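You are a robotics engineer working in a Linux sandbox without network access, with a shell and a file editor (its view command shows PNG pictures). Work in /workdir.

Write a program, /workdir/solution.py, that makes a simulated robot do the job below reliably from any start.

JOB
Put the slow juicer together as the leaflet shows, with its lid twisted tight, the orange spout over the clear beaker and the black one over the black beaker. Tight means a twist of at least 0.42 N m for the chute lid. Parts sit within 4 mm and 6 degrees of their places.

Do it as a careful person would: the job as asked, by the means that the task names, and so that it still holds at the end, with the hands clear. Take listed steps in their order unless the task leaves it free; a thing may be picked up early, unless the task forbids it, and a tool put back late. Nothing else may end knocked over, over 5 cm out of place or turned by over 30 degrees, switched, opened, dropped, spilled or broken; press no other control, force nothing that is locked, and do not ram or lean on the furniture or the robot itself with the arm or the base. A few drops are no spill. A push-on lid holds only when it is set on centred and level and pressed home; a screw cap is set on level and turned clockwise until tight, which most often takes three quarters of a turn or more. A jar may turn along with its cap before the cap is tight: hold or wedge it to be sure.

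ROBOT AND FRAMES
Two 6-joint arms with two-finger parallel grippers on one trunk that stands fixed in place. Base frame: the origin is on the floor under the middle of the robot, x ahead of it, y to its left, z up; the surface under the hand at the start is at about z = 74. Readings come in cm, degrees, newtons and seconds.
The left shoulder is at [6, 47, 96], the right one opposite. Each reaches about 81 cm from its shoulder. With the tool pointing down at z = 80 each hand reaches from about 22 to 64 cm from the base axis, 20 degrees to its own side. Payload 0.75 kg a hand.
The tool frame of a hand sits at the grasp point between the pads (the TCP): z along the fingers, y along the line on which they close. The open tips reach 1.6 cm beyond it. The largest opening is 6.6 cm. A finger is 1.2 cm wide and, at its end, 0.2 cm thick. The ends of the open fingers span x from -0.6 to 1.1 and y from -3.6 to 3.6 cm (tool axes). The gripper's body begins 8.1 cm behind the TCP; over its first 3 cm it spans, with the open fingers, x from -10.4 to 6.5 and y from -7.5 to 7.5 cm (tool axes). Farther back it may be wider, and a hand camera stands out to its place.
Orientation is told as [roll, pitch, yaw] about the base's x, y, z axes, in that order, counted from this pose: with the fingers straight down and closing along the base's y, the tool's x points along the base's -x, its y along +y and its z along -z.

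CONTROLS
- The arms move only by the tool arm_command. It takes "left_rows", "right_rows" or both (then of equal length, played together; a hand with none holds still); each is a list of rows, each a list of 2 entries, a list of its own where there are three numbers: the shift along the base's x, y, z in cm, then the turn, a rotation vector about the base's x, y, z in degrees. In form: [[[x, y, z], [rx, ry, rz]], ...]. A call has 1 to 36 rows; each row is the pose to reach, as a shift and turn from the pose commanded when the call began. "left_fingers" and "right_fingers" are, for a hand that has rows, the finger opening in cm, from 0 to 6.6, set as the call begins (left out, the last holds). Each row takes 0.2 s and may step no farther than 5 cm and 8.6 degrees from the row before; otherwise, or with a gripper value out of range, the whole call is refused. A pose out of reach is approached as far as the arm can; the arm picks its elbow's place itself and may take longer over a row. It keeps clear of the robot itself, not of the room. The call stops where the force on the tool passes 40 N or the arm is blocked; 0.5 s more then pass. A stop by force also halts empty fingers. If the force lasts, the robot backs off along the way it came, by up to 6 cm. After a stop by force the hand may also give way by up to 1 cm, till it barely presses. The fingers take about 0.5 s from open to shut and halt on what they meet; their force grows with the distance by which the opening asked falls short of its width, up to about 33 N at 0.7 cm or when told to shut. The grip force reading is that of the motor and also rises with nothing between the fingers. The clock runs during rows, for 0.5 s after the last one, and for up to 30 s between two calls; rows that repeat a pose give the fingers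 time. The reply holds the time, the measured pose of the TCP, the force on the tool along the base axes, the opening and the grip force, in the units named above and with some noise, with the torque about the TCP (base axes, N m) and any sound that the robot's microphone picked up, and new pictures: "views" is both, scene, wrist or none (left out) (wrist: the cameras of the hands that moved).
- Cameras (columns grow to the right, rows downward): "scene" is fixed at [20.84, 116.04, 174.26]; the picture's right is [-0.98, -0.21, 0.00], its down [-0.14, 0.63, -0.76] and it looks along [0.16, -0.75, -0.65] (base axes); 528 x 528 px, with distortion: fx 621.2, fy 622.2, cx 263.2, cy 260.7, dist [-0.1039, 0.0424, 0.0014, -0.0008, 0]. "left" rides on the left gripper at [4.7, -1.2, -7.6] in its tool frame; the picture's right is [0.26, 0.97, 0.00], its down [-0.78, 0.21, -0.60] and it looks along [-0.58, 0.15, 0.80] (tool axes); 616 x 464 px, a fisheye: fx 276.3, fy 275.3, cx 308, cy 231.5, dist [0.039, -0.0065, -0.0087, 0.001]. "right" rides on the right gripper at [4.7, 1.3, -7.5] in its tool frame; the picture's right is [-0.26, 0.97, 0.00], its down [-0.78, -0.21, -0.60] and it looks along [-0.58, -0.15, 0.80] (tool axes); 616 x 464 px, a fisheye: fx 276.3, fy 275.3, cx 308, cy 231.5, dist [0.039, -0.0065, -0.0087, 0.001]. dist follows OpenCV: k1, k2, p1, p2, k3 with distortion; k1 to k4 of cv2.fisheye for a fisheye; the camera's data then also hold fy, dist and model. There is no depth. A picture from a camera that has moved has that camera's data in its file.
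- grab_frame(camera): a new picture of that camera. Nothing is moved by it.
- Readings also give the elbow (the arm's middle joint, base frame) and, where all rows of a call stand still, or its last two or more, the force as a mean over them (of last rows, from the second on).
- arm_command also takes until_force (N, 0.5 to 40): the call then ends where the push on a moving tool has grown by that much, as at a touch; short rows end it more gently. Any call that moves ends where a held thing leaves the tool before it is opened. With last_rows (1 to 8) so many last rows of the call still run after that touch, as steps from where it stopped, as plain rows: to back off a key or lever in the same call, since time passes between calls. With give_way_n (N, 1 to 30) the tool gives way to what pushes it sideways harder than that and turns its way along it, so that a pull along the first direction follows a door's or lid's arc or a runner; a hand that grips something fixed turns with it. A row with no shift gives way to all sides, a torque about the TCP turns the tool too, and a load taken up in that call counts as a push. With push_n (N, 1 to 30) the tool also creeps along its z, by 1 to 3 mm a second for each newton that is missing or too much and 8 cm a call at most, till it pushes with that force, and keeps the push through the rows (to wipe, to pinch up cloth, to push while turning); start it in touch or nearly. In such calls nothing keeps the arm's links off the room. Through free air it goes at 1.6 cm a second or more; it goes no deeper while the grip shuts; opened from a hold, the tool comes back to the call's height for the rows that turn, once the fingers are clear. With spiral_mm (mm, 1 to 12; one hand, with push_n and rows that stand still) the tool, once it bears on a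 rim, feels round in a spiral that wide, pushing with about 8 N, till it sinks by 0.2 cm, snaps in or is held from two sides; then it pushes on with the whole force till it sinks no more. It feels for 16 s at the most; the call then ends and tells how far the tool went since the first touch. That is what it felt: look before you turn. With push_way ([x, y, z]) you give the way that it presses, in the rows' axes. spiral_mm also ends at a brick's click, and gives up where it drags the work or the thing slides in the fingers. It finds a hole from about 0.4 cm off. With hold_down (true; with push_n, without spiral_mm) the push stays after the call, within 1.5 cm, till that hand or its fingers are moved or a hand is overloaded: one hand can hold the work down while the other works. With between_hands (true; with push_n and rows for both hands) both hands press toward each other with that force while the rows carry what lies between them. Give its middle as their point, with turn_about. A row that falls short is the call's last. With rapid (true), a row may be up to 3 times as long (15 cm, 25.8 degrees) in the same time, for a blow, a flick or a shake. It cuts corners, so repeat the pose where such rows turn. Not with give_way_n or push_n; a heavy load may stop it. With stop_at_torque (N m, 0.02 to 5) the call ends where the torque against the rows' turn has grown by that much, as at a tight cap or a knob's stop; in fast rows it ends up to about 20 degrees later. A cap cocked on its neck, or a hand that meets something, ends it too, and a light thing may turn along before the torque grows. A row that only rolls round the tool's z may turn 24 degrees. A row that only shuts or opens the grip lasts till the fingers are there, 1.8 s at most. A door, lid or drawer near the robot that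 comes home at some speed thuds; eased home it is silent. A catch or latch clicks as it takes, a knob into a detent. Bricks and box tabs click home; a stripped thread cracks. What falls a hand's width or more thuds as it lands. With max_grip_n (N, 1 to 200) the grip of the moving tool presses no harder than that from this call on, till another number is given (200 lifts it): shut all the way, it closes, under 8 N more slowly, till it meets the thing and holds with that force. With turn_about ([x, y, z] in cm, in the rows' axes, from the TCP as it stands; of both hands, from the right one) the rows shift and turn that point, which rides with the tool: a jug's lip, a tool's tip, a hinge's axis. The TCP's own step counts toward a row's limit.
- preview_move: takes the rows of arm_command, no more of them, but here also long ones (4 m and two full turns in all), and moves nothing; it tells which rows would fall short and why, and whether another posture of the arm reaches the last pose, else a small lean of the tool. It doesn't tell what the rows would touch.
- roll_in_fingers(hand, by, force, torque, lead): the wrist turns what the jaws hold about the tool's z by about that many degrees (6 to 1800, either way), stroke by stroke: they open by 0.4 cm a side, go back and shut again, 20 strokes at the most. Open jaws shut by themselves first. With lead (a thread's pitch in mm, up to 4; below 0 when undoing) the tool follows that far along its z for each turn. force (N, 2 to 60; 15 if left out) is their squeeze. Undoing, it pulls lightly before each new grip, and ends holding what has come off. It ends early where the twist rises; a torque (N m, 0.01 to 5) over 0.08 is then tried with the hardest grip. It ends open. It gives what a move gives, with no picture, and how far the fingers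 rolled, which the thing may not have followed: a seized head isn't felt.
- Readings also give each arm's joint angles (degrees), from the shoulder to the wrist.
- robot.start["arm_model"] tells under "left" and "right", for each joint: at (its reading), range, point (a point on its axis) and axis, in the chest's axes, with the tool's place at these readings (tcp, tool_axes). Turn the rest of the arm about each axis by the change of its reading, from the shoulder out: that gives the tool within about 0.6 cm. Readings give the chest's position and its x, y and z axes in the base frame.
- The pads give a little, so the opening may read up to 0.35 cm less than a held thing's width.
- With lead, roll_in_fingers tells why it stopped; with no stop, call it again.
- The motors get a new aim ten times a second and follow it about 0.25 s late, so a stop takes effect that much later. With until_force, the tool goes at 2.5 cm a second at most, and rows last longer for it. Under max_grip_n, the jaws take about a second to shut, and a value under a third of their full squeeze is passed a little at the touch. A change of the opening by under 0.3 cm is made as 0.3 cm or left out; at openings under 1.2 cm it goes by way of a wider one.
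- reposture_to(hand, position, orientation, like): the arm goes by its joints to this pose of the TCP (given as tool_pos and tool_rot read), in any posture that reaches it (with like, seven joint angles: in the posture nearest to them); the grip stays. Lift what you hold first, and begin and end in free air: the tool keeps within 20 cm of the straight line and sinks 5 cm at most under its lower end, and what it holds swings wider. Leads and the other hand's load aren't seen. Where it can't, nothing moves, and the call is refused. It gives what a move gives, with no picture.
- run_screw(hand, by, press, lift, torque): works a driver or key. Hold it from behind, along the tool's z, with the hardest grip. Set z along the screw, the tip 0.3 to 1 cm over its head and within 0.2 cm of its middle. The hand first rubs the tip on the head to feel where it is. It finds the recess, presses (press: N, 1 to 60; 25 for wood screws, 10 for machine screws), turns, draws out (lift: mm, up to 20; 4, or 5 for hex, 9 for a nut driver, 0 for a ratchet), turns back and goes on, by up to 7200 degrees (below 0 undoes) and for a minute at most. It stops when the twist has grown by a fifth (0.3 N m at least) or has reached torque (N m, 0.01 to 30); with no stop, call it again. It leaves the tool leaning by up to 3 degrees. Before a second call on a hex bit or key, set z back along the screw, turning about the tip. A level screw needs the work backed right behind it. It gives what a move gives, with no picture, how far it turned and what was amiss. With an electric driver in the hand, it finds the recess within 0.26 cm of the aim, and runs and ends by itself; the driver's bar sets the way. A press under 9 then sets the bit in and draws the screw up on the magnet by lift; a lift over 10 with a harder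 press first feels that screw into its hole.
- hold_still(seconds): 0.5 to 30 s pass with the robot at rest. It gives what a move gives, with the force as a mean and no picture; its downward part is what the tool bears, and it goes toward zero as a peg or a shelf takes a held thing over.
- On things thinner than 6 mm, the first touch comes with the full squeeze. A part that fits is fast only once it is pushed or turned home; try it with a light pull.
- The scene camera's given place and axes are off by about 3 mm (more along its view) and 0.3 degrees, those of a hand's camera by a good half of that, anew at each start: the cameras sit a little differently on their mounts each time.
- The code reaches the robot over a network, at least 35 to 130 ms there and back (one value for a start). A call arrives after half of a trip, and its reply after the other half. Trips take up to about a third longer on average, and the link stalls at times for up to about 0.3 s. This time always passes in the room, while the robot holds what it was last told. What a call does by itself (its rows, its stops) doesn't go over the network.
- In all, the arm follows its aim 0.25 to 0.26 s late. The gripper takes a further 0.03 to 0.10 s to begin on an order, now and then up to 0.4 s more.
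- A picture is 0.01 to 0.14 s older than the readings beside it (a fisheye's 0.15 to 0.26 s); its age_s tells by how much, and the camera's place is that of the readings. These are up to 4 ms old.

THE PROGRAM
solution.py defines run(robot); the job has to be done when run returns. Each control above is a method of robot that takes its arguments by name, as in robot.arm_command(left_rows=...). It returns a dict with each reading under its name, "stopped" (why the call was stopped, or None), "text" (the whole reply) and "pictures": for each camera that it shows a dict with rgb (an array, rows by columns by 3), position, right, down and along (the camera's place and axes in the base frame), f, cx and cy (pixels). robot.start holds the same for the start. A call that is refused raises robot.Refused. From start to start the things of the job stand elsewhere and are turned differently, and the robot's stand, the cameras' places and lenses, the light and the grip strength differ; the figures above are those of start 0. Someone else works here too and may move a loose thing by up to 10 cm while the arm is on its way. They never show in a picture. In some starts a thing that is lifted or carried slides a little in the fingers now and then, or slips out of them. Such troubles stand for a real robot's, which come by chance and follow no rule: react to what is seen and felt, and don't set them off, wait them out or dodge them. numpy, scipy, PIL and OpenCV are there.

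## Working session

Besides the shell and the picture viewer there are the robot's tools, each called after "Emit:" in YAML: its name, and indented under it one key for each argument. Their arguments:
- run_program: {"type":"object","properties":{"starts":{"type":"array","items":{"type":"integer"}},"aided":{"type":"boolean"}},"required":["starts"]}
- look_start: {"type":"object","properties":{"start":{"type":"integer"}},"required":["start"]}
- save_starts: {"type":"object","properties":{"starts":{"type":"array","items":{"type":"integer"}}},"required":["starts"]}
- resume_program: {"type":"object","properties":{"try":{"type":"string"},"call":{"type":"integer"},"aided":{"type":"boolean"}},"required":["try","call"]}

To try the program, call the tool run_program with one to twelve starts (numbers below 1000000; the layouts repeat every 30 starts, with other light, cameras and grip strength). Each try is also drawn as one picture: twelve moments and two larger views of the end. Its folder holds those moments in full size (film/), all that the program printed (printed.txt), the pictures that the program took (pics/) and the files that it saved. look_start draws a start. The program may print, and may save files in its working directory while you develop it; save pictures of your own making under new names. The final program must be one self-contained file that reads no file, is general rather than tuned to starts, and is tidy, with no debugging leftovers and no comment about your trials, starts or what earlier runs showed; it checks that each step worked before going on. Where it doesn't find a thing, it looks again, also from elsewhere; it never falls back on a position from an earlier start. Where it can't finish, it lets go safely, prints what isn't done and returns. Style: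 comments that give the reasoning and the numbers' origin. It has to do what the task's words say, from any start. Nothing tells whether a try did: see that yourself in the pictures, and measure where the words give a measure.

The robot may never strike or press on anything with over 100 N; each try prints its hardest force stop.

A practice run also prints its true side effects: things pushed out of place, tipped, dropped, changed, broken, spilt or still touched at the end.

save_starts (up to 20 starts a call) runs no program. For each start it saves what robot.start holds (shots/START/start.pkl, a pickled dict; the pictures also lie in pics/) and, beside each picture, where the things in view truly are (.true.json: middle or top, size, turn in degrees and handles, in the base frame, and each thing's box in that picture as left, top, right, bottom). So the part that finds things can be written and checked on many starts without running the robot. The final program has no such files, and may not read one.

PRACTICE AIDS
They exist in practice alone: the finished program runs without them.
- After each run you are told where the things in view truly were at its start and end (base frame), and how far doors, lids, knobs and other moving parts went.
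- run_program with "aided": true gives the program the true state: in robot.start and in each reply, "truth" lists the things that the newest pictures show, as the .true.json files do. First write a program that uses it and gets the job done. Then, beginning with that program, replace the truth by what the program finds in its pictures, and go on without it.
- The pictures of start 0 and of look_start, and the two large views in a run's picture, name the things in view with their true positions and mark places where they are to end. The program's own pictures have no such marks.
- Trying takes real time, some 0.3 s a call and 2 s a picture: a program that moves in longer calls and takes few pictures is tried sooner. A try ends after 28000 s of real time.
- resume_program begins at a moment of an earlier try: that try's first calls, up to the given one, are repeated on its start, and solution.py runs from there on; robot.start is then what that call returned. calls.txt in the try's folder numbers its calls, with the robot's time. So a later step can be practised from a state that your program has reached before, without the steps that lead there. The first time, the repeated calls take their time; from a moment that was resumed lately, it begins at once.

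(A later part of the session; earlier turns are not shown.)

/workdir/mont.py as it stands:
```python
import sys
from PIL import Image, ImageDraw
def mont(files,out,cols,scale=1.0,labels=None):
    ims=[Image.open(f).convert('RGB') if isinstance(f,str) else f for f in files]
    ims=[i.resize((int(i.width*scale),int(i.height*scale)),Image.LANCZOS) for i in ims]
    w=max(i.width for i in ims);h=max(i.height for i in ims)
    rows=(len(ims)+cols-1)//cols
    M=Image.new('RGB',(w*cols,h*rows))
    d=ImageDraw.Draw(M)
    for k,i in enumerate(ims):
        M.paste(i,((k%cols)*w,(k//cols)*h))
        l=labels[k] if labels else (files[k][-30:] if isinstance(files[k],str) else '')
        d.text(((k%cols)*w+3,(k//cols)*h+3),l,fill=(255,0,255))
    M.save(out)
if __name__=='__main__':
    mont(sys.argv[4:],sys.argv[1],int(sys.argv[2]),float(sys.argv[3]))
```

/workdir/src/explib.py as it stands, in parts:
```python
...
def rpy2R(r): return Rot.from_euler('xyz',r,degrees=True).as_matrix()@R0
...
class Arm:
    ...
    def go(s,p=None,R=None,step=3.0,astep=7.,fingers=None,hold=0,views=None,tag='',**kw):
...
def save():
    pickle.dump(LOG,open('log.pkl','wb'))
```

Emit:
run_program:
  starts: [15]
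  aided: true

```text
start 15: the program ran to its end; ended at 15 s after 9 calls; force stops 0; side effects: none; picture: runs/003_start15/film.png
truly, at the start (base frame, cm): juice beaker middle [33.4, -13.5, 77.3], turned -59.0 degrees; pulp beaker middle [62.0, 51.2, 77.3], turned -89.0 degrees; shaft seal middle [23.9, 32.6, 74.5], turned -86.0 degrees; juicing chamber middle [43.8, 36.7, 77.7], turned -141.0 degrees; wiper cage middle [62.8, -8.2, 77.2], turned -143.0 degrees; strainer cone middle [49.7, -30.4, 77.4], turned -169.0 degrees; auger middle [25.0, 6.5, 77.8], turned -155.0 degrees; feed funnel middle [26.6, 21.5, 75.7], turned -79.0 degrees; food pusher middle [37.2, -31.9, 77.9], turned -128.0 degrees; chute lid middle [32.1, 55.0, 77.3], turned -108.0 degrees; slow juicer base middle [43.0, 8.0, 80.7], turned -90.0 degrees; juicer leaflet middle [71.2, 24.0, 87.3], turned -92.0 degrees
truly, at the end (base frame, cm): juice beaker middle [33.4, -13.5, 77.3], turned -59.0 degrees; pulp beaker middle [62.0, 51.2, 77.3], turned -89.0 degrees; shaft seal middle [23.9, 32.6, 74.5], turned -86.0 degrees; juicing chamber middle [43.8, 36.7, 77.7], turned -141.0 degrees; wiper cage middle [62.8, -8.2, 77.2], turned -143.0 degrees; strainer cone middle [49.7, -30.4, 77.4], turned -169.0 degrees; auger middle [25.0, 6.5, 77.8], turned -155.0 degrees; feed funnel middle [26.6, 21.5, 75.7], turned -79.0 degrees; food pusher middle [37.2, -31.9, 77.9], turned -128.0 degrees; chute lid middle [32.1, 55.0, 77.3], turned -108.0 degrees; slow juicer base middle [43.0, 8.0, 80.7], turned -90.0 degrees; juicer leaflet middle [71.2, 24.0, 87.3], turned -92.0 degrees
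       t=11.3 cmd [ 58.  14. 101.] [  0. -25.   0.] err [ 0.06  0.19 -0.56] [-0.2  0.6 -0.2] F [-13.5  10.8  -5.5] T [-0.11 -0.03  0.06] w 6.6 0.1 stop None
           t=12.9 cmd [55. 14. 93.] [  0. -25.   0.] err [-0.01  0.45 -1.61] [ 0.6  1.4 -0.4] F [11.2 -8.8 -0.7] T [ 0.05  0.14 -0.06] w 6.6 0.1 stop None
           t=14.7 cmd [ 45.  24. 104.] [  0. -20.   0.] err [ 0.13 -0.39 -0.48] [-0.2  0.5 -0.4] F [ 6.6 -6.2  2. ] T [-0.03 -0.12  0.06] w 6.6 0.1 stop None
{'stopped': None, 'text': 'left hand would fall short: row 2, 3 (row 2: joint 5, 6 at its end (1 is at the shoulder); short by 0.2 cm and 33.0 degrees; no clear posture reaches the last pose from here)', 'left hand would fall short': 'row 2, 3 (row 2: joint 5, 6 at its end (1 is at the shoulder); short by 0.2 cm and 33.0 degrees; no clear posture reaches the last pose from here)', 'truth': [{'name': 'juice beaker', 'centre': [33.4, -13.5, 77.3], 'size': [5.9, 5.9, 6.6], 'yaw': -59.0, 'tilt': 0, 'foot_top_z': [74.0, 80.6]}, {'name': 'pulp beaker', 'centre': [62.0, 51.2, 77.3], 'size': [5.9, 5.9, 6.6], 'yaw': -89.0, 'tilt': 0, 'foot_top_z': [74.0, 80.6]}, {'name': 'shaft seal', 'centre': [23.9, 32.6, 74.5], 'size': [3.1, 3.1, 1.0], 'yaw': -86.0, 'tilt': 0, 'foot_top_z': [74.0, 75.0]}, {'name': 'juicing chamber', 'centre': [43.8, 36.7, 77.7], 'size': [17.6, 10.1, 7.5], 'yaw': -141.0, 'tilt': 0, 'foot_top_z': [74.0, 81.5]}, {'name': 'wiper cage', 'centre': [62.8, -8.2, 77.2], 'size': [9.1, 9.1, 6.4], 'yaw': -143.0, 'tilt': 0, 'foot_top_z': [74.0, 80.4]}, {'name': 'strainer cone', 'centre': [49.7, -30.4, 77.4], 'size': [8.1, 8.1, 6.8], 'yaw': -169.0, 'tilt': 0, 'foot_top_z': [74.0, 80.8]}, {'name': 'auger', 'centre': [25.0, 6.5, 77.8], 'size': [5.4, 5.4, 7.7], 'yaw': -155.0, 'tilt': 0, 'foot_top_z': [74.0, 81.7]},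 {'name': 'feed funnel', 'centre': [26.6, 21.5, 75.7], 'size': [9.3, 9.3, 3.4], 'yaw': -79.0, 'tilt': 0, 'foot_top_z': [74.0, 77.4]}, {'name': 'food pusher', 'centre': [37.2, -31.9, 77.9], 'size': [4.7, 4.7, 7.8], 'yaw': -128.0, 'tilt': 0, 'foot_top_z': [74.0, 81.8]}, {'name': 'chute lid', 'centre': [32.1, 55.0, 77.3], 'size': [11.1, 11.1, 6.6], 'yaw': -108.0, 'tilt': 0, 'foot_top_z': [74.0, 80.6]}, {'name': 'slow juicer base', 'centre': [43.0, 8.0, 80.7], 'size': [27.0, 12.5, 13.5], 'yaw': -90.0, 'tilt': 0, 'foot_top_z': [74.0, 87.5]}, {'name': 'juicer leaflet', 'centre': [71.2, 24.0, 87.3], 'size': [42.0, 19.3, 26.5], 'yaw': -92.0, 'tilt': 0, 'foot_top_z': [74.0, 100.5]}], 'pictures': {}}
```

```bash
cd /workdir; ls -R runs | head -60; cut -c1-250 runs/003_start15/printed.txt | head -60; cat runs/003_start15/calls.txt | cut -c1-200
```

```text
runs:
003_start15

runs/003_start15:
calls.txt
film
film.png
log.pkl
pics
printed.txt
solution.py

runs/003_start15/film:
00_0s.png
01_0s.png
02_6s.png
03_6s.png
04_6s.png
05_6s.png
06_11s.png
07_11s.png
08_11s.png
09_11s.png
10_15s.png
11_15s.png

runs/003_start15/pics:
000_left.json
000_left.png
000_right.json
000_right.png
000_scene.json
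000_scene.png
001_left.json
001_left.png
002_left.json
002_left.png
003_left.json
003_left.png
005_left.json
005_left.png
006_left.json
006_left.png
007_left.json
007_left.png
009_left.json
009_left.png
010_left.json
010_left.png
/workdir/runs/003_start15 ['.link', 'solution.py', 'printed.txt', 'pics']
[{'name': 'juice beaker', 'centre': [33.4, -13.5, 77.3], 'size': [5.9, 5.9, 6.6], 'yaw': -59.0, 'tilt': 0, 'foot_top_z': [74.0, 80.6]}, {'name': 'pulp beaker', 'centre': [62.0, 51.2, 77.3], 'size': [5.9, 5.9, 6.6], 'yaw': -89.0, 'tilt': 0, 'foot_top_
           t=1.4 cmd [ 40.  24. 104.] [  0. -20.   0.] err [-0.17 -0.19 -0.2 ] [ 0.1  1.  -0.3] F [ 5.6 -5.3  2.3] T [-0.08  0.15  0.11] w 6.6 0.0 stop None
t: 1.4
left_tool_pos: [39.83, 23.81, 103.8]
left_tool_rot: [0.1, -19.0, -0.3]
left_wrist_force: [5.6, -5.3, 2.3]
left_torque: [-0.08, 0.15, 0.11]
left_width: 6.6
left_finger_force: 0.0
left_joint angles: [40.3, 0.2, 0.0, 96.1, -12.9, 69.5, 43.0]
left_elbow: [10.6, 43.09, 126.0]
right_tool_pos: [32.41, -14.18, 105.25]
right_tool_rot: [-0.9, 0.8, 0.3]
right_wrist_force: [-2.1, -4.2, -1.3]
right_torque: [0.04, -0.05, 0.03]
right_width: 6.6
right_finger_force: 0.1
right_joint angles: [51.2, 13.0, 0.0, 74.4, 0.1, 93.7, 50.9]
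right_elbow: [13.89, -37.19, 123.89]
left joints allow a turn about the tool's z of: [210.0, -130.0]
chest position: [-0.01, 0.0, 95.99]
chest axes: [[1.0, 0.0, 0.0], [0.0, 1.0, 0.0], [0.0, 0.0, 1.0]]
dict_keys(['stopped', 'text', 't', 'left_tool_pos', 'left_tool_rot', 'left_wrist_force', 'left_torque', 'left_width', 'left_finger_force', 'left_joint angles', 'left_elbow', 'right_tool_pos', 'right_tool_rot', 'right_wrist_force', 'right_torque', 'ri
           t=4.0 cmd [ 58.  36. 101.] [  0. -25.   0.] err [-0.6  -0.11 -0.53] [-0.5  0.8 -0.4] F [-9.2  1.7 -3.1] T [-0.02  0.02  0.06] w 6.6 0.1 stop None
           t=5.6 cmd [55. 36. 93.] [  0. -25.   0.] err [-0.03  0.34 -0.73] [-0.4  1.1 -0.4] F [ 8.9 -1.5 -0.8] T [ 0.02  0.15 -0.02] w 6.6 0.1 stop None
           t=7.7 cmd [ 58.  25. 101.] [  0. -25.   0.] err [-0.13  0.2  -0.41] [-0.3  0.7 -0.6] F [-9.9  5.6 -2.6] T [-0.07 -0.07 -0.13] w 6.6 0.0 stop None
           t=9.3 cmd [55. 25. 93.] [  0. -25.   0.] err [-0.16  0.29 -1.1 ] [ 0.2  1.3 -0.3] F [10.6 -5.4 -1.9] T [ 0.02  0.15 -0.04] w 6.6 0.0 stop None
           t=11.3 cmd [ 58.  14. 101.] [  0. -25.   0.] err [ 0.06  0.19 -0.56] [-0.2  0.6 -0.2] F [-13.5  10.8  -5.5] T [-0.11 -0.03  0.06] w 6.6 0.1 stop None
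           t=12.9 cmd [55. 14. 93.] [  0. -25.   0.] err [-0.01  0.45 -1.61] [ 0.6  1.4 -0.4] F [11.2 -8.8 -0.7] T [ 0.05  0.14 -0.06] w 6.6 0.1 stop None
           t=14.7 cmd [ 45.  24. 104.] [  0. -20.   0.] err [ 0.13 -0.39 -0.48] [-0.2  0.5 -0.4] F [ 6.6 -6.2  2. ] T [-0.03 -0.12  0.06] w 6.6 0.1 stop None
{'stopped': None, 'text': 'left hand would fall short: row 2, 3 (row 2: joint 5, 6 at its end (1 is at the shoulder); short by 0.2 cm and 33.0 degrees; no clear posture reaches the last pose from here)', 'left hand would fall short': 'row 2, 3 (row 2
1 1.4 s arm_command
2 4.0 s arm_command
3 5.6 s arm_command
4 7.7 s arm_command
5 9.3 s arm_command
6 11.3 s arm_command
7 12.9 s arm_command
8 14.7 s arm_command
9 14.8 s preview_move
```

```bash
cd /workdir; python3 -c "
from mont import *
import glob
fs=sorted(glob.glob('runs/003_start15/pics/*_left.png'))[2:8]
ims=[Image.open(f).rotate(180) for f in fs]
mont(ims,'v/m.png',3,1.05,fs)
"
```

```text
(no output)
```

View /workdir/v/m.png

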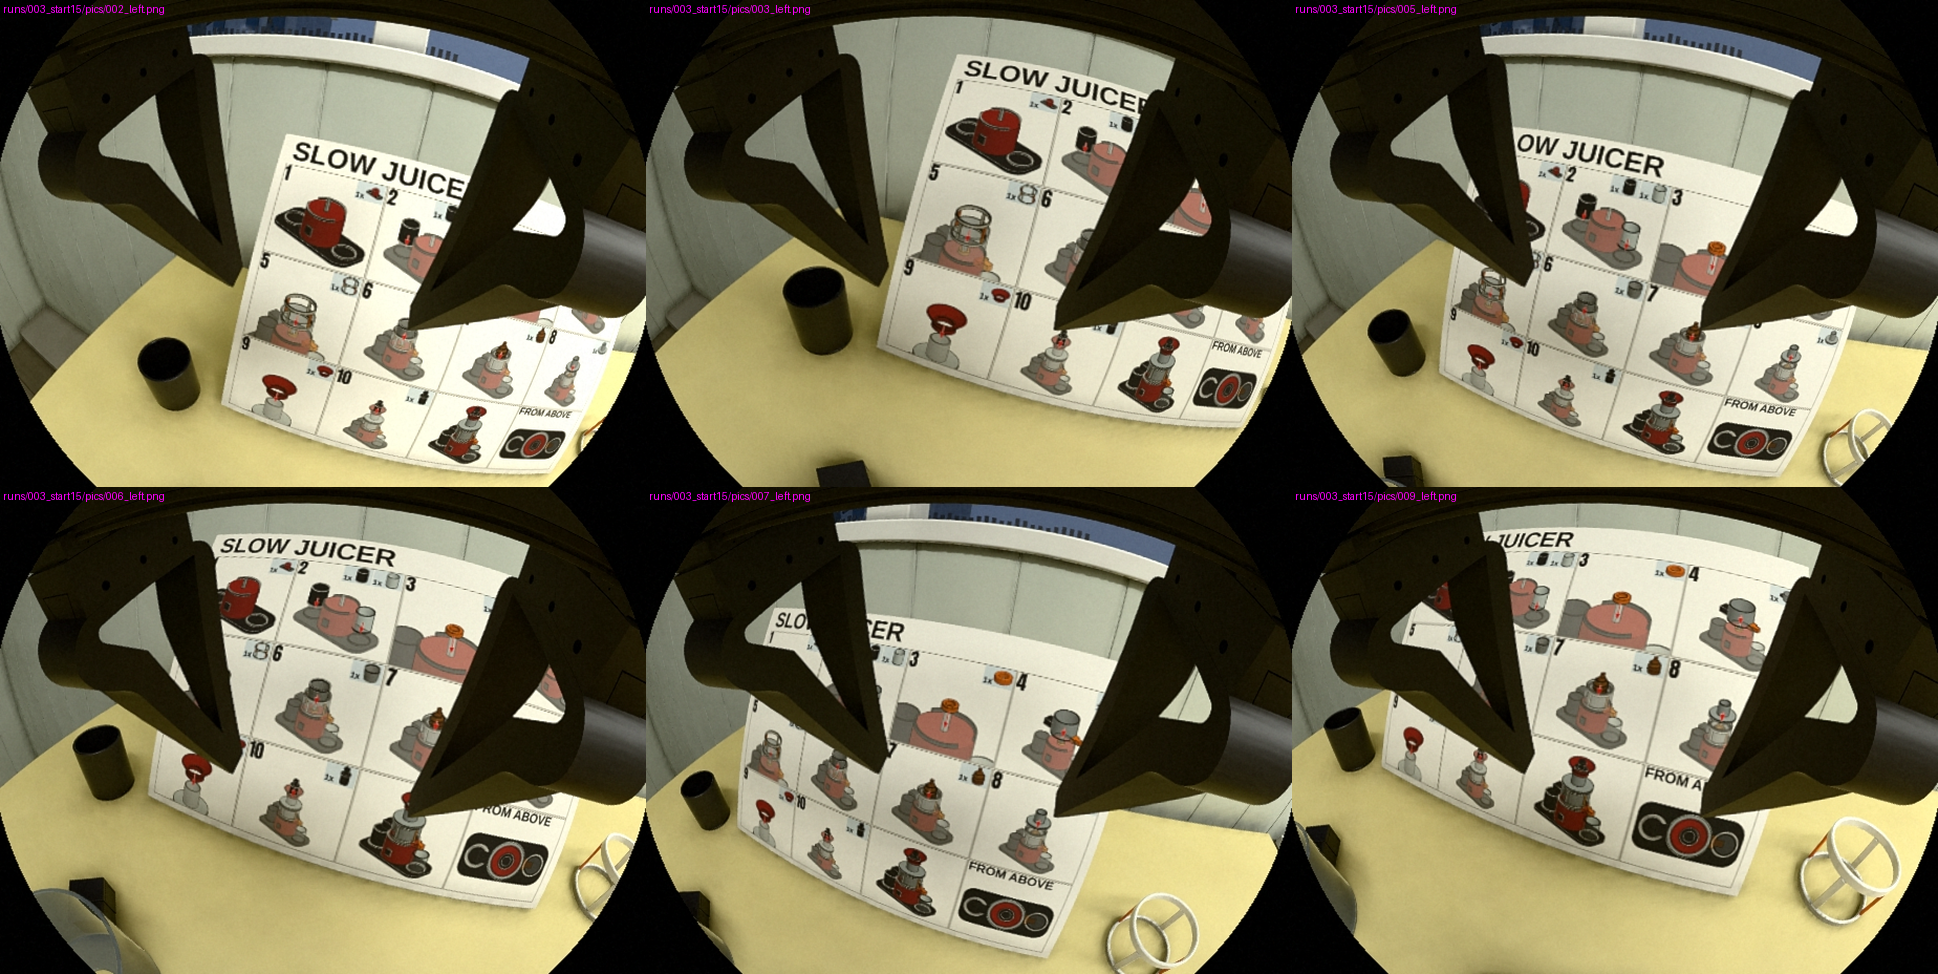

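```bash
cd /workdir; cat > src/e1.py <<'E'
def run(robot):
    L=Arm(robot,'left')
    t=np.radians(27); up=np.array([np.sin(t),0,np.cos(t)]); n=np.array([np.cos(t),0,-np.sin(t)])
    L.go([45,24,104],rpy2R([0,-30,0]))
    R=rpy2R([0,-50,0])
    L.go([52,24,104],R)
    for row,s in enumerate((22.5,14,5.5)):
        ys=(39.5,29.3,19,8.8)
        for y in (ys if row%2==0 else ys[::-1]):
            P=np.array([61.5,y,74])+up*s
            cam=P-n*12.5+np.array([0,0,2.0+(row==2)*2])
            L.go(cam-R@np.array([4.7,-1.2,-7.6]),R,views='wrist',hold=2)
    L.go([52,24,104],R)
    save()
E
cat src/explib.py src/e1.py > solution.py
```

```text
(no output)
```

Emit:
run_program:
  starts: [15]

```text
start 15: the program ran to its end; ended at 27 s after 15 calls; force stops 0; side effects: none; picture: runs/004_start15/film.png
truly, at the start (base frame, cm): juice beaker middle [33.4, -13.5, 77.3], turned -59.0 degrees; pulp beaker middle [62.0, 51.2, 77.3], turned -89.0 degrees; shaft seal middle [23.9, 32.6, 74.5], turned -86.0 degrees; juicing chamber middle [43.8, 36.7, 77.7], turned -141.0 degrees; wiper cage middle [62.8, -8.2, 77.2], turned -143.0 degrees; strainer cone middle [49.7, -30.4, 77.4], turned -169.0 degrees; auger middle [25.0, 6.5, 77.8], turned -155.0 degrees; feed funnel middle [26.6, 21.5, 75.7], turned -79.0 degrees; food pusher middle [37.2, -31.9, 77.9], turned -128.0 degrees; chute lid middle [32.1, 55.0, 77.3], turned -108.0 degrees; slow juicer base middle [43.0, 8.0, 80.7], turned -90.0 degrees; juicer leaflet middle [71.2, 24.0, 87.3], turned -92.0 degrees
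truly, at the end (base frame, cm): juice beaker middle [33.4, -13.5, 77.3], turned -59.0 degrees; pulp beaker middle [62.0, 51.2, 77.3], turned -89.0 degrees; shaft seal middle [23.9, 32.6, 74.5], turned -86.0 degrees; juicing chamber middle [43.8, 36.7, 77.7], turned -141.0 degrees; wiper cage middle [62.8, -8.2, 77.2], turned -143.0 degrees; strainer cone middle [49.7, -30.4, 77.4], turned -169.0 degrees; auger middle [25.0, 6.5, 77.8], turned -155.0 degrees; feed funnel middle [26.6, 21.5, 75.7], turned -79.0 degrees; food pusher middle [37.2, -31.9, 77.9], turned -128.0 degrees; chute lid middle [32.1, 55.0, 77.3], turned -108.0 degrees; juicer leaflet middle [71.2, 24.0, 87.3], turned -92.0 degrees; slow juicer base middle [43.0, 8.0, 80.7], turned -90.0 degrees
           t=1.8 cmd [ 45.  24. 104.] [  0. -30.   0.] err [-0.07 -0.35 -0.5 ] [-0.1  1.2 -0.2] F [ 6.4 -5.5  1.8] T [-0.1   0.16  0.12] w 6.6 0.0 stop None
           t=3.0 cmd [ 52.  24. 104.] [  0. -50.   0.] err [-0.15 -0.23  0.22] [-0.3  0.3 -0.7] F [-0.5 -0.4  2.7] T [0.06 0.1  0.03] w 6.6 0.1 stop None
           t=5.8 cmd [ 69.42  40.7  100.44] [  0. -50.   0.] err [-0.44 -0.04 -0.69] [-0.5  0.9 -0.5] F [-10.6   1.2  -1.3] T [-0.04 -0.11 -0.01] w 6.6 0.1 stop None
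           t=7.6 cmd [ 69.42  30.5  100.44] [  0. -50.   0.] err [-0.32  0.08 -0.8 ] [ 0.   1.  -0.6] F [-11.5   4.3  -0.9] T [-0.02 -0.08 -0.08] w 6.6 0.0 stop None
           t=9.4 cmd [ 69.42  20.2  100.44] [  0. -50.   0.] err [-0.32  0.04 -0.77] [ 0.2  0.9 -0.7] F [-13.    8.2  -2.6] T [-0.05 -0.02 -0.13] w 6.6 0.1 stop None
           t=10.6 cmd [ 69.42  10.   100.44] [  0. -50.   0.] err [-0.18  4.05 -1.08] [ 0.3  1.  -0.4] F [-4.5  3.4 -0.1] T [-0.04 -0.1   0.03] w 6.6 0.1 stop None
           t=12.4 cmd [65.56 10.   92.86] [  0. -50.   0.] err [-0.18  4.44 -2.1 ] [ 0.9  1.5 -0.7] F [12.7 -9.3 -2.9] T [0.08 0.1  0.11] w 6.6 0.0 stop None
           t=14.2 cmd [65.56 20.2  92.86] [  0. -50.   0.] err [-0.39  3.98 -1.72] [ 0.   1.5 -0.5] F [10.6 -5.6 -3. ] T [-0.07  0.12  0.22] w 6.6 0.1 stop None
           t=16.0 cmd [65.56 30.5  92.86] [  0. -50.   0.] err [-0.17  4.   -1.63] [-0.1  1.5 -0.6] F [ 8.2 -3.2 -3.8] T [0.08 0.08 0.14] w 6.6 0.1 stop None
           t=17.8 cmd [65.56 40.7  92.86] [  0. -50.   0.] err [-0.25  3.86 -1.26] [-0.7  1.6 -0.8] F [10.5 -2.2 -2.7] T [-0.04  0.13  0.04] w 6.6 0.0 stop None
           t=19.1 cmd [61.7  40.7  87.29] [  0. -50.   0.] err [0.74 3.94 0.53] [-0.7  1.6 -1.2] F [ 9.7 -1.4 -4.1] T [ 0.03  0.18 -0.02] w 6.6 0.0 stop None
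           t=21.0 cmd [61.7  30.5  87.29] [  0. -50.   0.] err [0.44 4.19 1.24] [-0.3  0.5 -0.8] F [-7.5  2.1  2.8] T [ 0.02  0.   -0.12] w 6.6 0.1 stop None
           t=22.8 cmd [61.7  20.2  87.29] [  0. -50.   0.] err [0.45 4.14 1.13] [-0.2  0.5 -0.6] F [-6.9  4.6  2. ] T [-0.04 -0.04 -0.13] w 6.6 0.0 stop None
           t=24.6 cmd [61.7  10.   87.29] [  0. -50.   0.] err [0.55 4.31 1.05] [ 0.   0.4 -0.6] F [-9.2  7.6  1.6] T [-0.09 -0.05 -0.05] w 6.6 0.0 stop None
           t=26.8 cmd [ 52.  24. 104.] [  0. -50.   0.] err [1.18 3.46 0.96] [-0.1  0.5 -1. ] F [ 7.  -5.3  0.2] T [-0.11 -0.09 -0.04] w 6.6 0.0 stop None
```

```bash
cd /workdir; cat > cam.py <<'E'
import numpy as np, cv2, json
from PIL import Image
def load(path):
    c=json.load(open(path[:-4]+'.json')); c['rgb']=np.array(Image.open(path).convert('RGB')); return c
def axes(c): return np.array([c['right'],c['down'],c['along']],float)
def proj_cam(c,X):
    if c['model']=='fisheye':
        r=np.hypot(X[...,0],X[...,1])+1e-12; th=np.arctan2(r,X[...,2]); k=c['dist']; t2=th*th
        td=th*(1+t2*(k[0]+t2*(k[1]+t2*(k[2]+t2*k[3]))))
        return np.stack([c['f']*td*X[...,0]/r+c['cx'],c['fy']*td*X[...,1]/r+c['cy']],-1)
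    x=X[...,0]/X[...,2];y=X[...,1]/X[...,2];k=c['dist'];r2=x*x+y*y
    g=1+r2*(k[0]+r2*(k[1]+r2*k[4]))
    return np.stack([c['f']*(x*g+2*k[2]*x*y+k[3]*(r2+2*x*x))+c['cx'],c['fy']*(y*g+k[2]*(r2+2*y*y)+2*k[3]*x*y)+c['cy']],-1)
def proj(c,P): return proj_cam(c,(np.asarray(P,float)-np.array(c['position']))@axes(c).T)
def warp(c,P):
    uv=proj(c,P).astype(np.float32); return cv2.remap(c['rgb'],uv[...,0],uv[...,1],cv2.INTER_CUBIC)
def lookat(c,target,half,n=400,up=(0,0,1)):
    """virtual pinhole view centred on target, half = half width in cm at target"""
    o=np.array(c['position']);z=np.array(target,float)-o;z/=np.linalg.norm(z)
    x=np.cross(z,up);x/=np.linalg.norm(x);y=np.cross(z,x)
    g=np.linspace(-half,half,n);U,V=np.meshgrid(g,g)
    return warp(c,np.array(target)+U[...,None]*x+V[...,None]*y)
E
python3 -c "
from mont import *
from cam import *
import glob
fs=sorted(glob.glob('runs/004_start15/pics/*_left.png'))[1:]
t=np.radians(27); up=np.array([np.sin(t),0,np.cos(t)]); n=np.array([np.cos(t),0,-np.sin(t)])
ims=[];k=0
for row,s in enumerate((22.5,14,5.5)):
    ys=(39.5,29.3,19,8.8);r=[]
    for y in (ys if row%2==0 else ys[::-1]):
        P=np.array([61.5,y,74])+up*s
        g=np.linspace(-6.5,6.5,480);U,V=np.meshgrid(g,g)
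        r.append(Image.fromarray(warp(load(fs[k]),P-U[...,None]*np.array([0,1,0])-V[...,None]*up)));k+=1
    ims+=r if row%2==0 else r[::-1]
mont(ims,'v/m.png',4,1.0)
"
```

```text
(no output)
```

View /workdir/v/m.png

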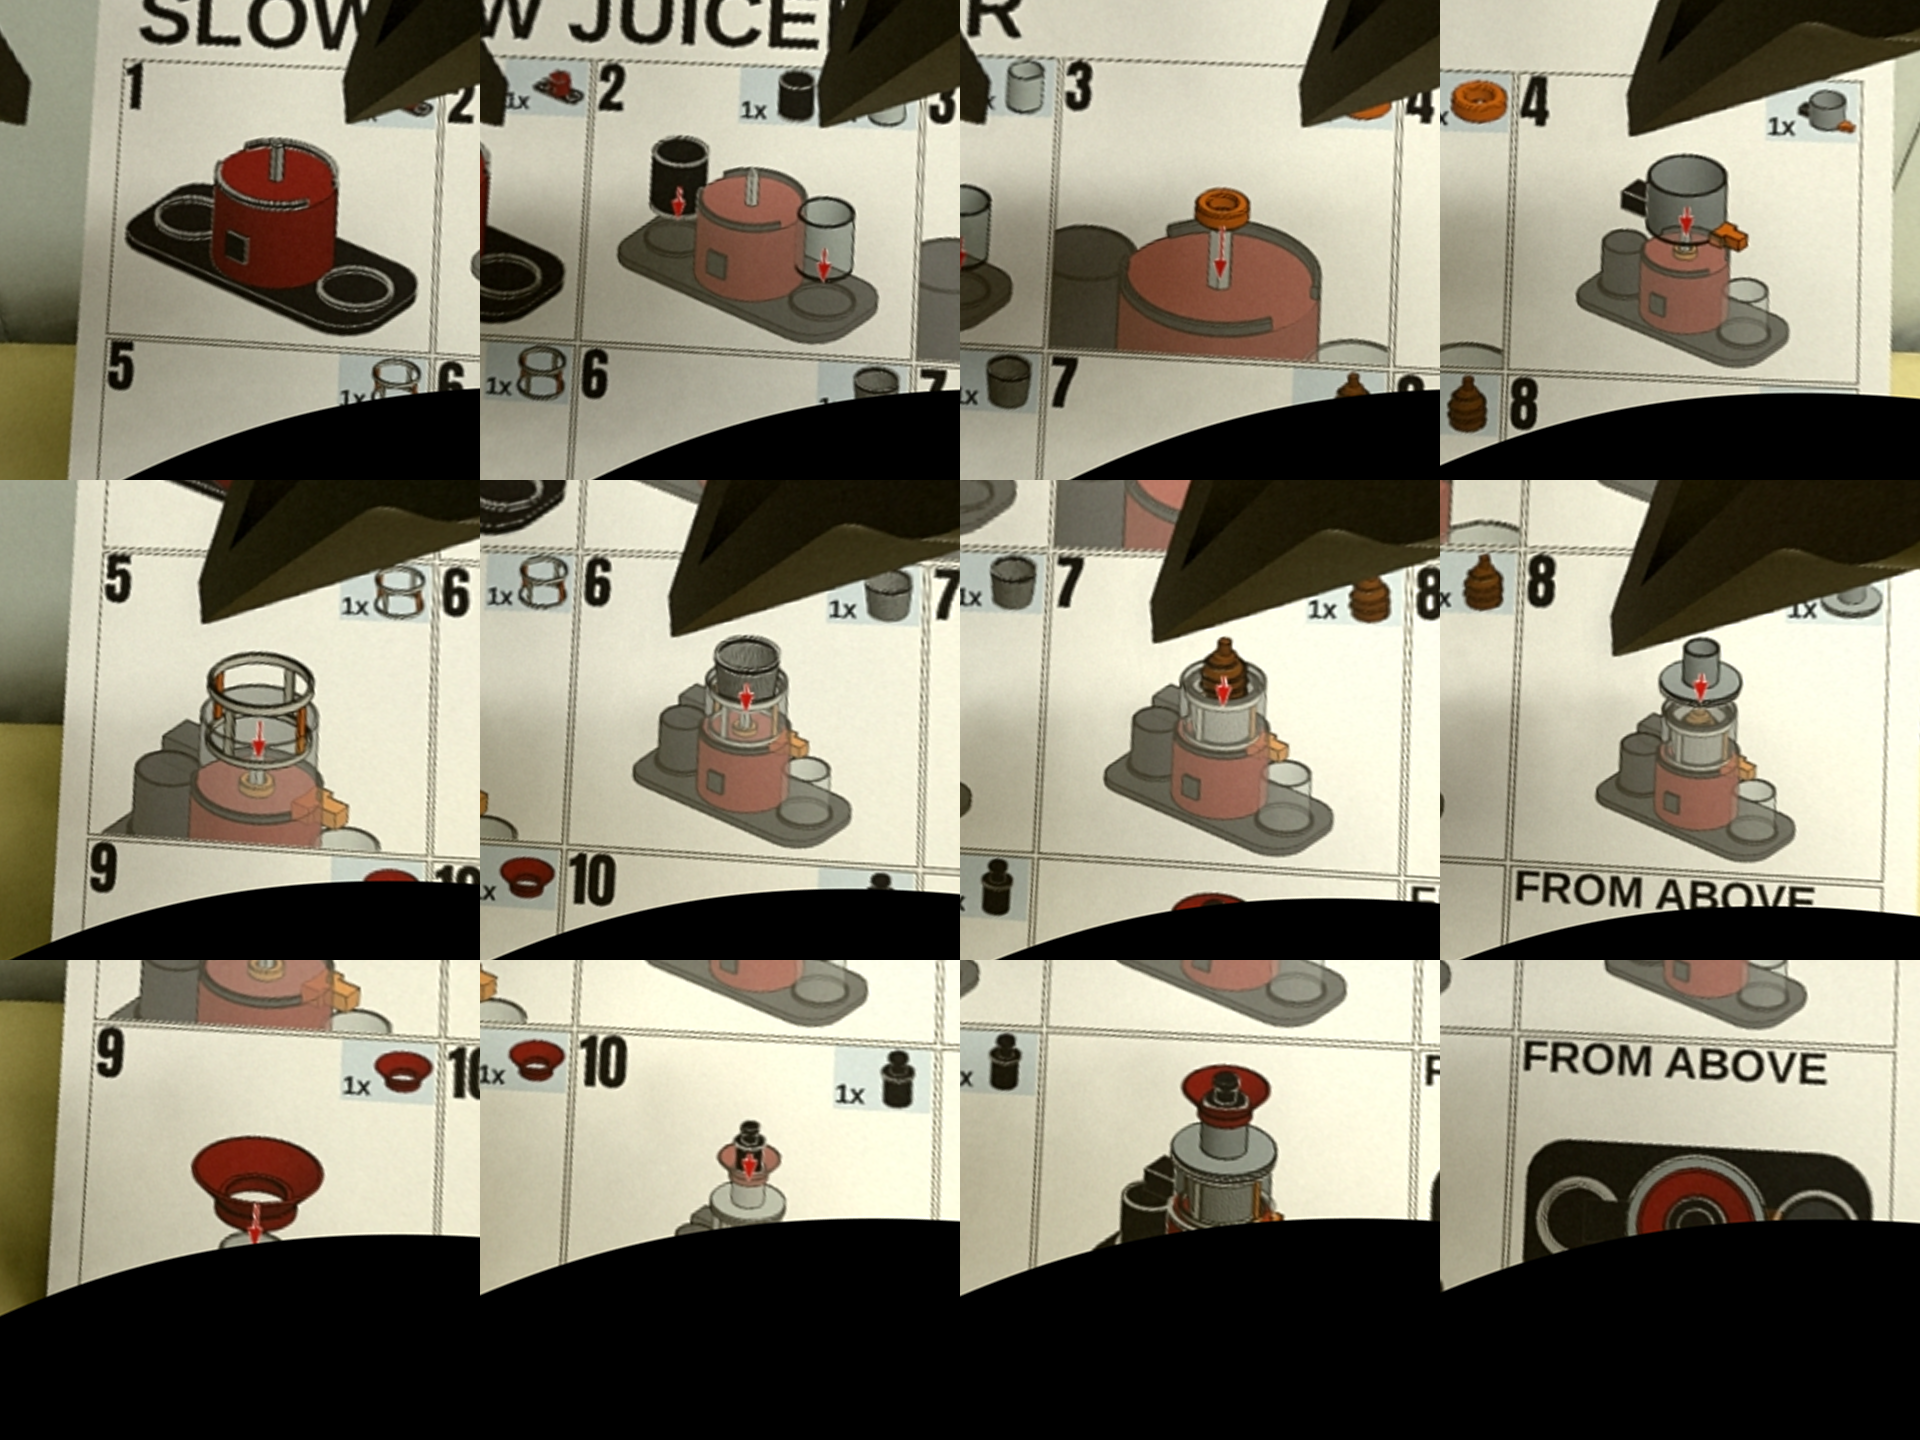

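```bash
cd /workdir; cat > kin.py <<'E'
import numpy as np, pickle
from scipy.spatial.transform import Rotation as Rot
R0=np.diag([-1.,1.,-1.])
def rpy2R(r): return Rot.from_euler('xyz',r,degrees=True).as_matrix()@R0
def R2rpy(R): return Rot.from_matrix(R@R0).as_euler('xyz',degrees=True)
def rv(R): return Rot.from_matrix(R).as_rotvec(degrees=True)
def Rv(v): return Rot.from_rotvec(np.asarray(v,float),degrees=True).as_matrix()
class Chain:
    def __init__(s,start,side):
        m=start['arm_model'][side]; s.use=[0,1,3,4,5,6]
        s.at=np.array(m['at'])[s.use]; s.rng=np.array(m['range'])[s.use]
        s.pt=np.array(m['point'])[s.use]+start['chest position']; s.ax=np.array(m['axis'])[s.use]
        s.tcp=np.array(m['tcp'])+start['chest position']; s.R=np.array(m['tool_axes']).T
    def fk(s,q):
        R=np.eye(3);t=np.zeros(3);A=[];P=[]
        for i in range(6):
            a=R@s.ax[i];p=R@s.pt[i]+t;A.append(a);P.append(p)
            Q=Rv(a/np.linalg.norm(a)*(q[i]-s.at[i]));R=Q@R;t=Q@(t-p)+p
        return R@s.tcp+t,R@s.R,np.array(A),np.array(P)
    def ik(s,p,R,q):
        q=np.array(q,float)
        for it in range(60):
            x,Q,A,P=s.fk(q); e=np.r_[p-x,np.radians(rv(R@Q.T))*20]
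            if np.abs(e).max()<1e-3: break
            J=np.c_[np.cross(A,x-P),A*20].T
            d=np.degrees(np.linalg.solve(J.T@J+0.5*np.eye(6),J.T@e)); d*=min(1,20/np.abs(d).max())
            q=np.clip(q+d,s.rng[:,0],s.rng[:,1])
        return q,np.linalg.norm(e)
E
python3 -c "
from kin import *
st=pickle.load(open('shots/15/start.pkl','rb'))
C=Chain(st,'left')
np.set_printoptions(precision=2,suppress=True,linewidth=200)
for l in pickle.load(open('runs/004_start15/log.pkl','rb')):
    r=l['rep'];q=np.array(r['left_joint angles'])[C.use]
    x,R,_,_=C.fk(q); print(q,x-r['left_tool_pos'],rv(R@rpy2R(r['left_tool_rot']).T))
x,R,A,P=C.fk(np.zeros(6));print(x,R,A,P,sep='\n')
C=Chain(st,'right')
x,R,A,P=C.fk(np.zeros(6));print(x,R,A,P,sep='\n')
"

```

```text
[ 38.5   3.6  95.2 -20.2  59.6  45.2] [-0.03 -0.   -0.05] [0.12 0.08 0.04]
[ 36.9   6.6  98.9 -44.2  39.9  62.3] [-0.04 -0.   -0.07] [-0.01  0.06  0.02]
[  7.3  27.4  76.2 -10.3  27.9  13.9] [-0.04 -0.04 -0.  ] [ 0.04 -0.   -0.02]
[ 18.7  32.6  67.7 -24.3  34.6  32.4] [-0.02 -0.01 -0.05] [ 0.01 -0.03 -0.07]
[ 29.   43.4  48.5 -29.6  46.7  40.5] [ 0.02 -0.03 -0.05] [-0.01 -0.01 -0.09]
[ 34.3  61.8  13.7 -28.1  63.9  36.7] [-0.02  0.04 -0.04] [ 0.02  0.01 -0.07]
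[ 36.3  47.5  57.7 -42.7  40.9  59.7] [-0.02 -0.05  0.02] [-0.01 -0.04  0.02]
[ 27.2  35.9  78.7 -45.9  27.9  60.8] [-0.04 -0.03 -0.08] [-0.01  0.05  0.01]
[ 15.5  29.5  89.9 -40.7  17.   49.5] [-0.02 -0.02 -0.01] [-0.03 -0.05 -0.06]
[ 2.7 26.4 94.5 -5.3 10.9  6.9] [-0.05 -0.01 -0.09] [ 0.03  0.1  -0.05]
[  2.6  26.1 103.8 -16.9   1.7  18.3] [ 0.02 -0.04  0.01] [-0.03 -0.12 -0.05]
[ 16.3  27.2 100.7 -72.6  12.1  82.6] [-0.    0.05  0.02] [-0.01  0.   -0.  ]
[ 28.7  33.6  89.4 -63.3  23.4  80.5] [ 0.01 -0.02 -0.04] [-0.08 -0.04 -0.03]
[ 38.4  43.7  70.5 -53.4  35.4  74.3] [-0.   -0.05 -0.03] [-0.04  0.03 -0.08]
[ 31.1   4.6  99.9 -39.3  36.9  53.9] [ 0.   -0.06 -0.03] [-0.05 -0.   -0.  ]
[ 11.94  47.   175.97]
[[ 1.  0. -0.]
 [-0.  1.  0.]
 [ 0. -0.  1.]]
[[ 0.  0. -1.]
 [ 0.  1.  0.]
 [ 0.  1. -0.]
 [ 0. -0. -1.]
 [ 0.  1. -0.]
 [ 0. -0. -1.]]
[[  5.99  47.    91.19]
 [  5.99  47.    95.99]
 [ 11.94  47.   125.99]
 [ 11.94  46.99 145.99]
 [ 11.94  47.   155.99]
 [ 11.95  47.   166.47]]
[ 11.93 -47.   175.97]
[[ 1. -0. -0.]
 [ 0.  1.  0.]
 [ 0. -0.  1.]]
[[ 0.  0.  1.]
 [-0.  1.  0.]
 [-0.  1. -0.]
 [ 0.  0.  1.]
 [-0.  1. -0.]
 [-0.  0.  1.]]
[[  5.99 -47.    91.18]
 [  5.99 -47.    95.99]
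 [ 11.94 -47.   125.99]
 [ 11.94 -47.   145.99]
 [ 11.94 -47.   156.  ]
 [ 11.94 -47.   166.47]]
```

```bash
cd /workdir; cat >> src/explib.py <<'E'
def Rz(a): return Rv([0,0,a])
def Ry(a): return Rv([0,a,0])
def tool(az,tilt): return Rz(az)@Ry(-tilt)@R0
def ik(side,p,R):
    s=-1 if side=='left' else 1
    W=np.array(p)-20*R[:,2]-np.array([6,-47*s,96.])
    a=np.degrees(np.arctan2(W[1],W[0])); h=np.hypot(W[0],W[1]); d=np.hypot(h,W[2]); L1=np.hypot(5.95,30); L2=30
    if d>L1+L2-0.05 or d<5: return None
    b=np.degrees(np.arctan2(5.95,30))
    e=np.degrees(np.arccos((d*d-L1*L1-L2*L2)/(2*L1*L2)))
    q2=np.degrees(np.arctan2(h,W[2])-np.arccos((d*d+L1*L1-L2*L2)/(2*L1*d)))-b; q3=e+b
    M=(Rz(a)@Ry(q2+q3)).T@R
    q5=np.degrees(np.arccos(np.clip(M[2,2],-1,1))); q4=np.degrees(np.arctan2(M[1,2],M[0,2])); q6=np.degrees(np.arctan2(M[2,1],-M[2,0]))
    return np.array([s*a,q2,q3,s*q4,q5,s*q6])
CAM={'left':np.array([4.7,-1.2,-7.6]),'right':np.array([4.7,1.3,-7.5])}
SH={'left':np.array([6,47.]),'right':np.array([6,-47.])}
E
cat > src/e1.py <<'E'
def run(robot):
    A={s:Arm(robot,s) for s in ('left','right')}
    T={t['name']:t for t in robot.start['truth']}
    def view(side,name,tilt,back,up,daz=0,c=None):
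        a=A[side]; t=T[name]; c=np.array(t['centre'][:2]) if c is None else np.array(c); d=c-SH[side]; az=np.degrees(np.arctan2(d[1],d[0]))+daz
        R=tool(az,tilt); cam=np.r_[c-back*np.array([np.cos(np.radians(az)),np.sin(np.radians(az))]),t['foot_top_z'][1]+up]
        p=cam-R@CAM[side]; q=ik(side,p,R)
        if q is None or q[1]>68 or q[2]>160 or q[4]>124: print('skip',name,tilt,q); return
        if np.linalg.norm(p[:2]-a.cp[:2])>12:
            a.go([a.cp[0],a.cp[1],max(a.cp[2],93)]); a.go([p[0],p[1],max(p[2],93)],R)
        a.go(p,R,hold=2,views='wrist',tag=name+'|%d'%tilt)
    for n in ['chute lid','juicing chamber','pulp beaker','shaft seal','feed funnel','auger']:
        view('left',n,0,1,13)
        view('left',n,20,9,9)
        view('left',n,45,13,5 if n not in('shaft seal','feed funnel') else 9,daz={'chute lid':0,'shaft seal':60,'feed funnel':-0}.get(n,0)) if n not in ('chute lid','shaft seal','feed funnel') else None
    view('left','slow juicer base',15,1,14)
    view('left','slow juicer base',20,9,9)
    view('left','slow juicer base',50,13,3)
    view('left','slow juicer base',50,17,6,daz=40)
    view('left','slow juicer base',15,4,8,c=[43,17.5])
    A['left'].go([35,30,104],tool(-20,30))
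    for n in ['juice beaker','food pusher','strainer cone','wiper cage']:
        view('right',n,10,1,14)
        view('right',n,20,9,9)
        view('right',n,50,13,4,daz=0) if n!='food pusher' else None
    A['right'].go([40,-20,100],tool(20,30))
    save()
E
cat src/explib.py src/e1.py > solution.py
```

```text
(no output)
```

Emit:
run_program:
  starts: [15]
  aided: true

```text
start 15: the program ran to its end; ended at 93 s after 52 calls; force stops 0; side effects: none; picture: runs/005_start15/film.png
truly, at the start (base frame, cm): juice beaker middle [33.4, -13.5, 77.3], turned -59.0 degrees; pulp beaker middle [62.0, 51.2, 77.3], turned -89.0 degrees; shaft seal middle [23.9, 32.6, 74.5], turned -86.0 degrees; juicing chamber middle [43.8, 36.7, 77.7], turned -141.0 degrees; wiper cage middle [62.8, -8.2, 77.2], turned -143.0 degrees; strainer cone middle [49.7, -30.4, 77.4], turned -169.0 degrees; auger middle [25.0, 6.5, 77.8], turned -155.0 degrees; feed funnel middle [26.6, 21.5, 75.7], turned -79.0 degrees; food pusher middle [37.2, -31.9, 77.9], turned -128.0 degrees; chute lid middle [32.1, 55.0, 77.3], turned -108.0 degrees; slow juicer base middle [43.0, 8.0, 80.7], turned -90.0 degrees; juicer leaflet middle [71.2, 24.0, 87.3], turned -92.0 degrees
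truly, at the end (base frame, cm): juice beaker middle [33.4, -13.5, 77.3], turned -59.0 degrees; pulp beaker middle [62.0, 51.2, 77.3], turned -89.0 degrees; shaft seal middle [23.9, 32.6, 74.5], turned -86.0 degrees; juicing chamber middle [43.8, 36.7, 77.7], turned -141.0 degrees; wiper cage middle [62.8, -8.2, 77.2], turned -143.0 degrees; strainer cone middle [49.7, -30.4, 77.4], turned -169.0 degrees; auger middle [25.0, 6.5, 77.8], turned -155.0 degrees; feed funnel middle [26.6, 21.5, 75.7], turned -79.0 degrees; food pusher middle [37.2, -31.9, 77.9], turned -128.0 degrees; chute lid middle [32.1, 55.0, 77.3], turned -108.0 degrees; slow juicer base middle [43.0, 8.0, 80.7], turned -90.0 degrees; juicer leaflet middle [71.2, 24.0, 87.3], turned -92.0 degrees
6   83.38] [ -0.  -50.   50.7] err [0.29 0.92 0.29] [-12.5  11.4   1.1] F [ 3.4  5.9 -3.4] T [-0.02  0.1   0.  ] w 6.6 0.0 stop None
           t=68.9 cmd [ 31.73 -17.6   93.  ] [ -0.  -50.   50.7] err [ 0.13  0.61 -0.27] [-13.   11.7   1.4] F [-0.4  0.5 -5.1] T [ 0.05 -0.02  0.03] w 6.6 0.1 stop None
           t=70.9 cmd [ 42.2  -30.92  93.  ] [ -0.  -10.   25.8] err [0.33 0.98 0.61] [-6.3 15.2  0.4] F [-7.1 -3.9 -1.4] T [0.08 0.01 0.06] w 6.6 0.2 stop None
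food pusher|10 t=72.4 cmd [ 42.2  -30.92  89.23] [ -0.  -10.   25.8] err [0.69 1.11 0.92] [-6.1 14.6  0.3] F [-0.4  0.8  2.7] T [ 0.04  0.07 -0.03] w 6.6 0.0 stop None
food pusher|20 t=74.0 cmd [ 35.95 -33.95  85.36] [ -0.  -20.   25.8] err [0.59 1.   0.51] [-6.4 15.8  0.4] F [ 6.4  3.7 -1.9] T [-0.09  0.07 -0.09] w 6.6 0.0 stop None
           t=75.2 cmd [ 35.95 -33.95  93.  ] [ -0.  -20.   25.8] err [0.29 0.85 0.07] [-6.5 16.3  0.7] F [ 0.1  1.2 -4.6] T [ 0.05 -0.02 -0.01] w 6.6 0.1 stop None
           t=77.3 cmd [ 54.77 -29.86  93.  ] [  0.  -10.   20.8] err [0.38 1.22 0.4 ] [-5.1 15.9  0.7] F [-14.7  -5.4  -2.2] T [ 0.04 -0.08  0.07] w 6.6 0.0 stop None
strainer cone|10 t=78.7 cmd [ 54.77 -29.86  88.23] [  0.  -10.   20.8] err [0.56 1.26 0.73] [-4.8 15.4  0.5] F [ 0.5 -0.5  2.8] T [-0.03  0.09  0.01] w 6.6 0.1 stop None
strainer cone|20 t=80.3 cmd [ 48.27 -32.33  84.36] [  0.  -20.   20.8] err [ 0.25  1.22 -0.17] [-5.4 16.7  0.6] F [ 8.5  4.5 -2.5] T [-0.1   0.08 -0.04] w 6.6 0.2 stop None
strainer cone|50 t=82.3 cmd [ 46.2  -33.12  83.58] [  0.  -50.   20.8] err [ 0.25  1.13 -0.01] [-5.3 16.4  1.3] F [ 7.1  3.2 -4.2] T [-0.02  0.08 -0.01] w 6.6 0.0 stop None
skip wiper cage 10 None
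           t=83.8 cmd [ 46.2  -33.12  93.  ] [  0.  -50.   20.8] err [ 0.17  1.06 -0.44] [-5.5 16.7  1.2] F [ 0.8 -0.1 -4.9] T [-0.01 -0.06  0.03] w 6.6 0.0 stop None
           t=86.3 cmd [ 61.87 -10.41  93.  ] [  0.  -20.   34.3] err [-3.01 -4.76  0.  ] [-5.1  8.4 -3.3] F [-6.8 -3.8  0.6] T [ 0.05  0.01 -0.03] w 6.6 0.1 stop None
wiper cage|20 t=88.1 cmd [ 61.87 -10.41  83.96] [  0.  -20.   34.3] err [-3.25 -4.88 -0.6 ] [-5.4  8.8 -3.4] F [11.5  6.7 -0.4] T [-0.02  0.11 -0.1 ] w 6.6 0.0 stop None
wiper cage|50 t=90.1 cmd [ 60.04 -11.66  83.18] [  0.  -50.   34.3] err [-3.68 -4.33 -0.99] [-4.5 10.3 -1.8] F [ 8.5  5.4 -4.6] T [-0.06  0.13  0.02] w 6.6 0.0 stop None
           t=92.7 cmd [ 40. -20. 100.] [  0. -30.  20.] err [-2.78 -4.53  0.45] [-2.7  9.  -2.8] F [6.2 3.3 0.4] T [ 0.05 -0.03  0.09] w 6.6 0.0 stop None
```

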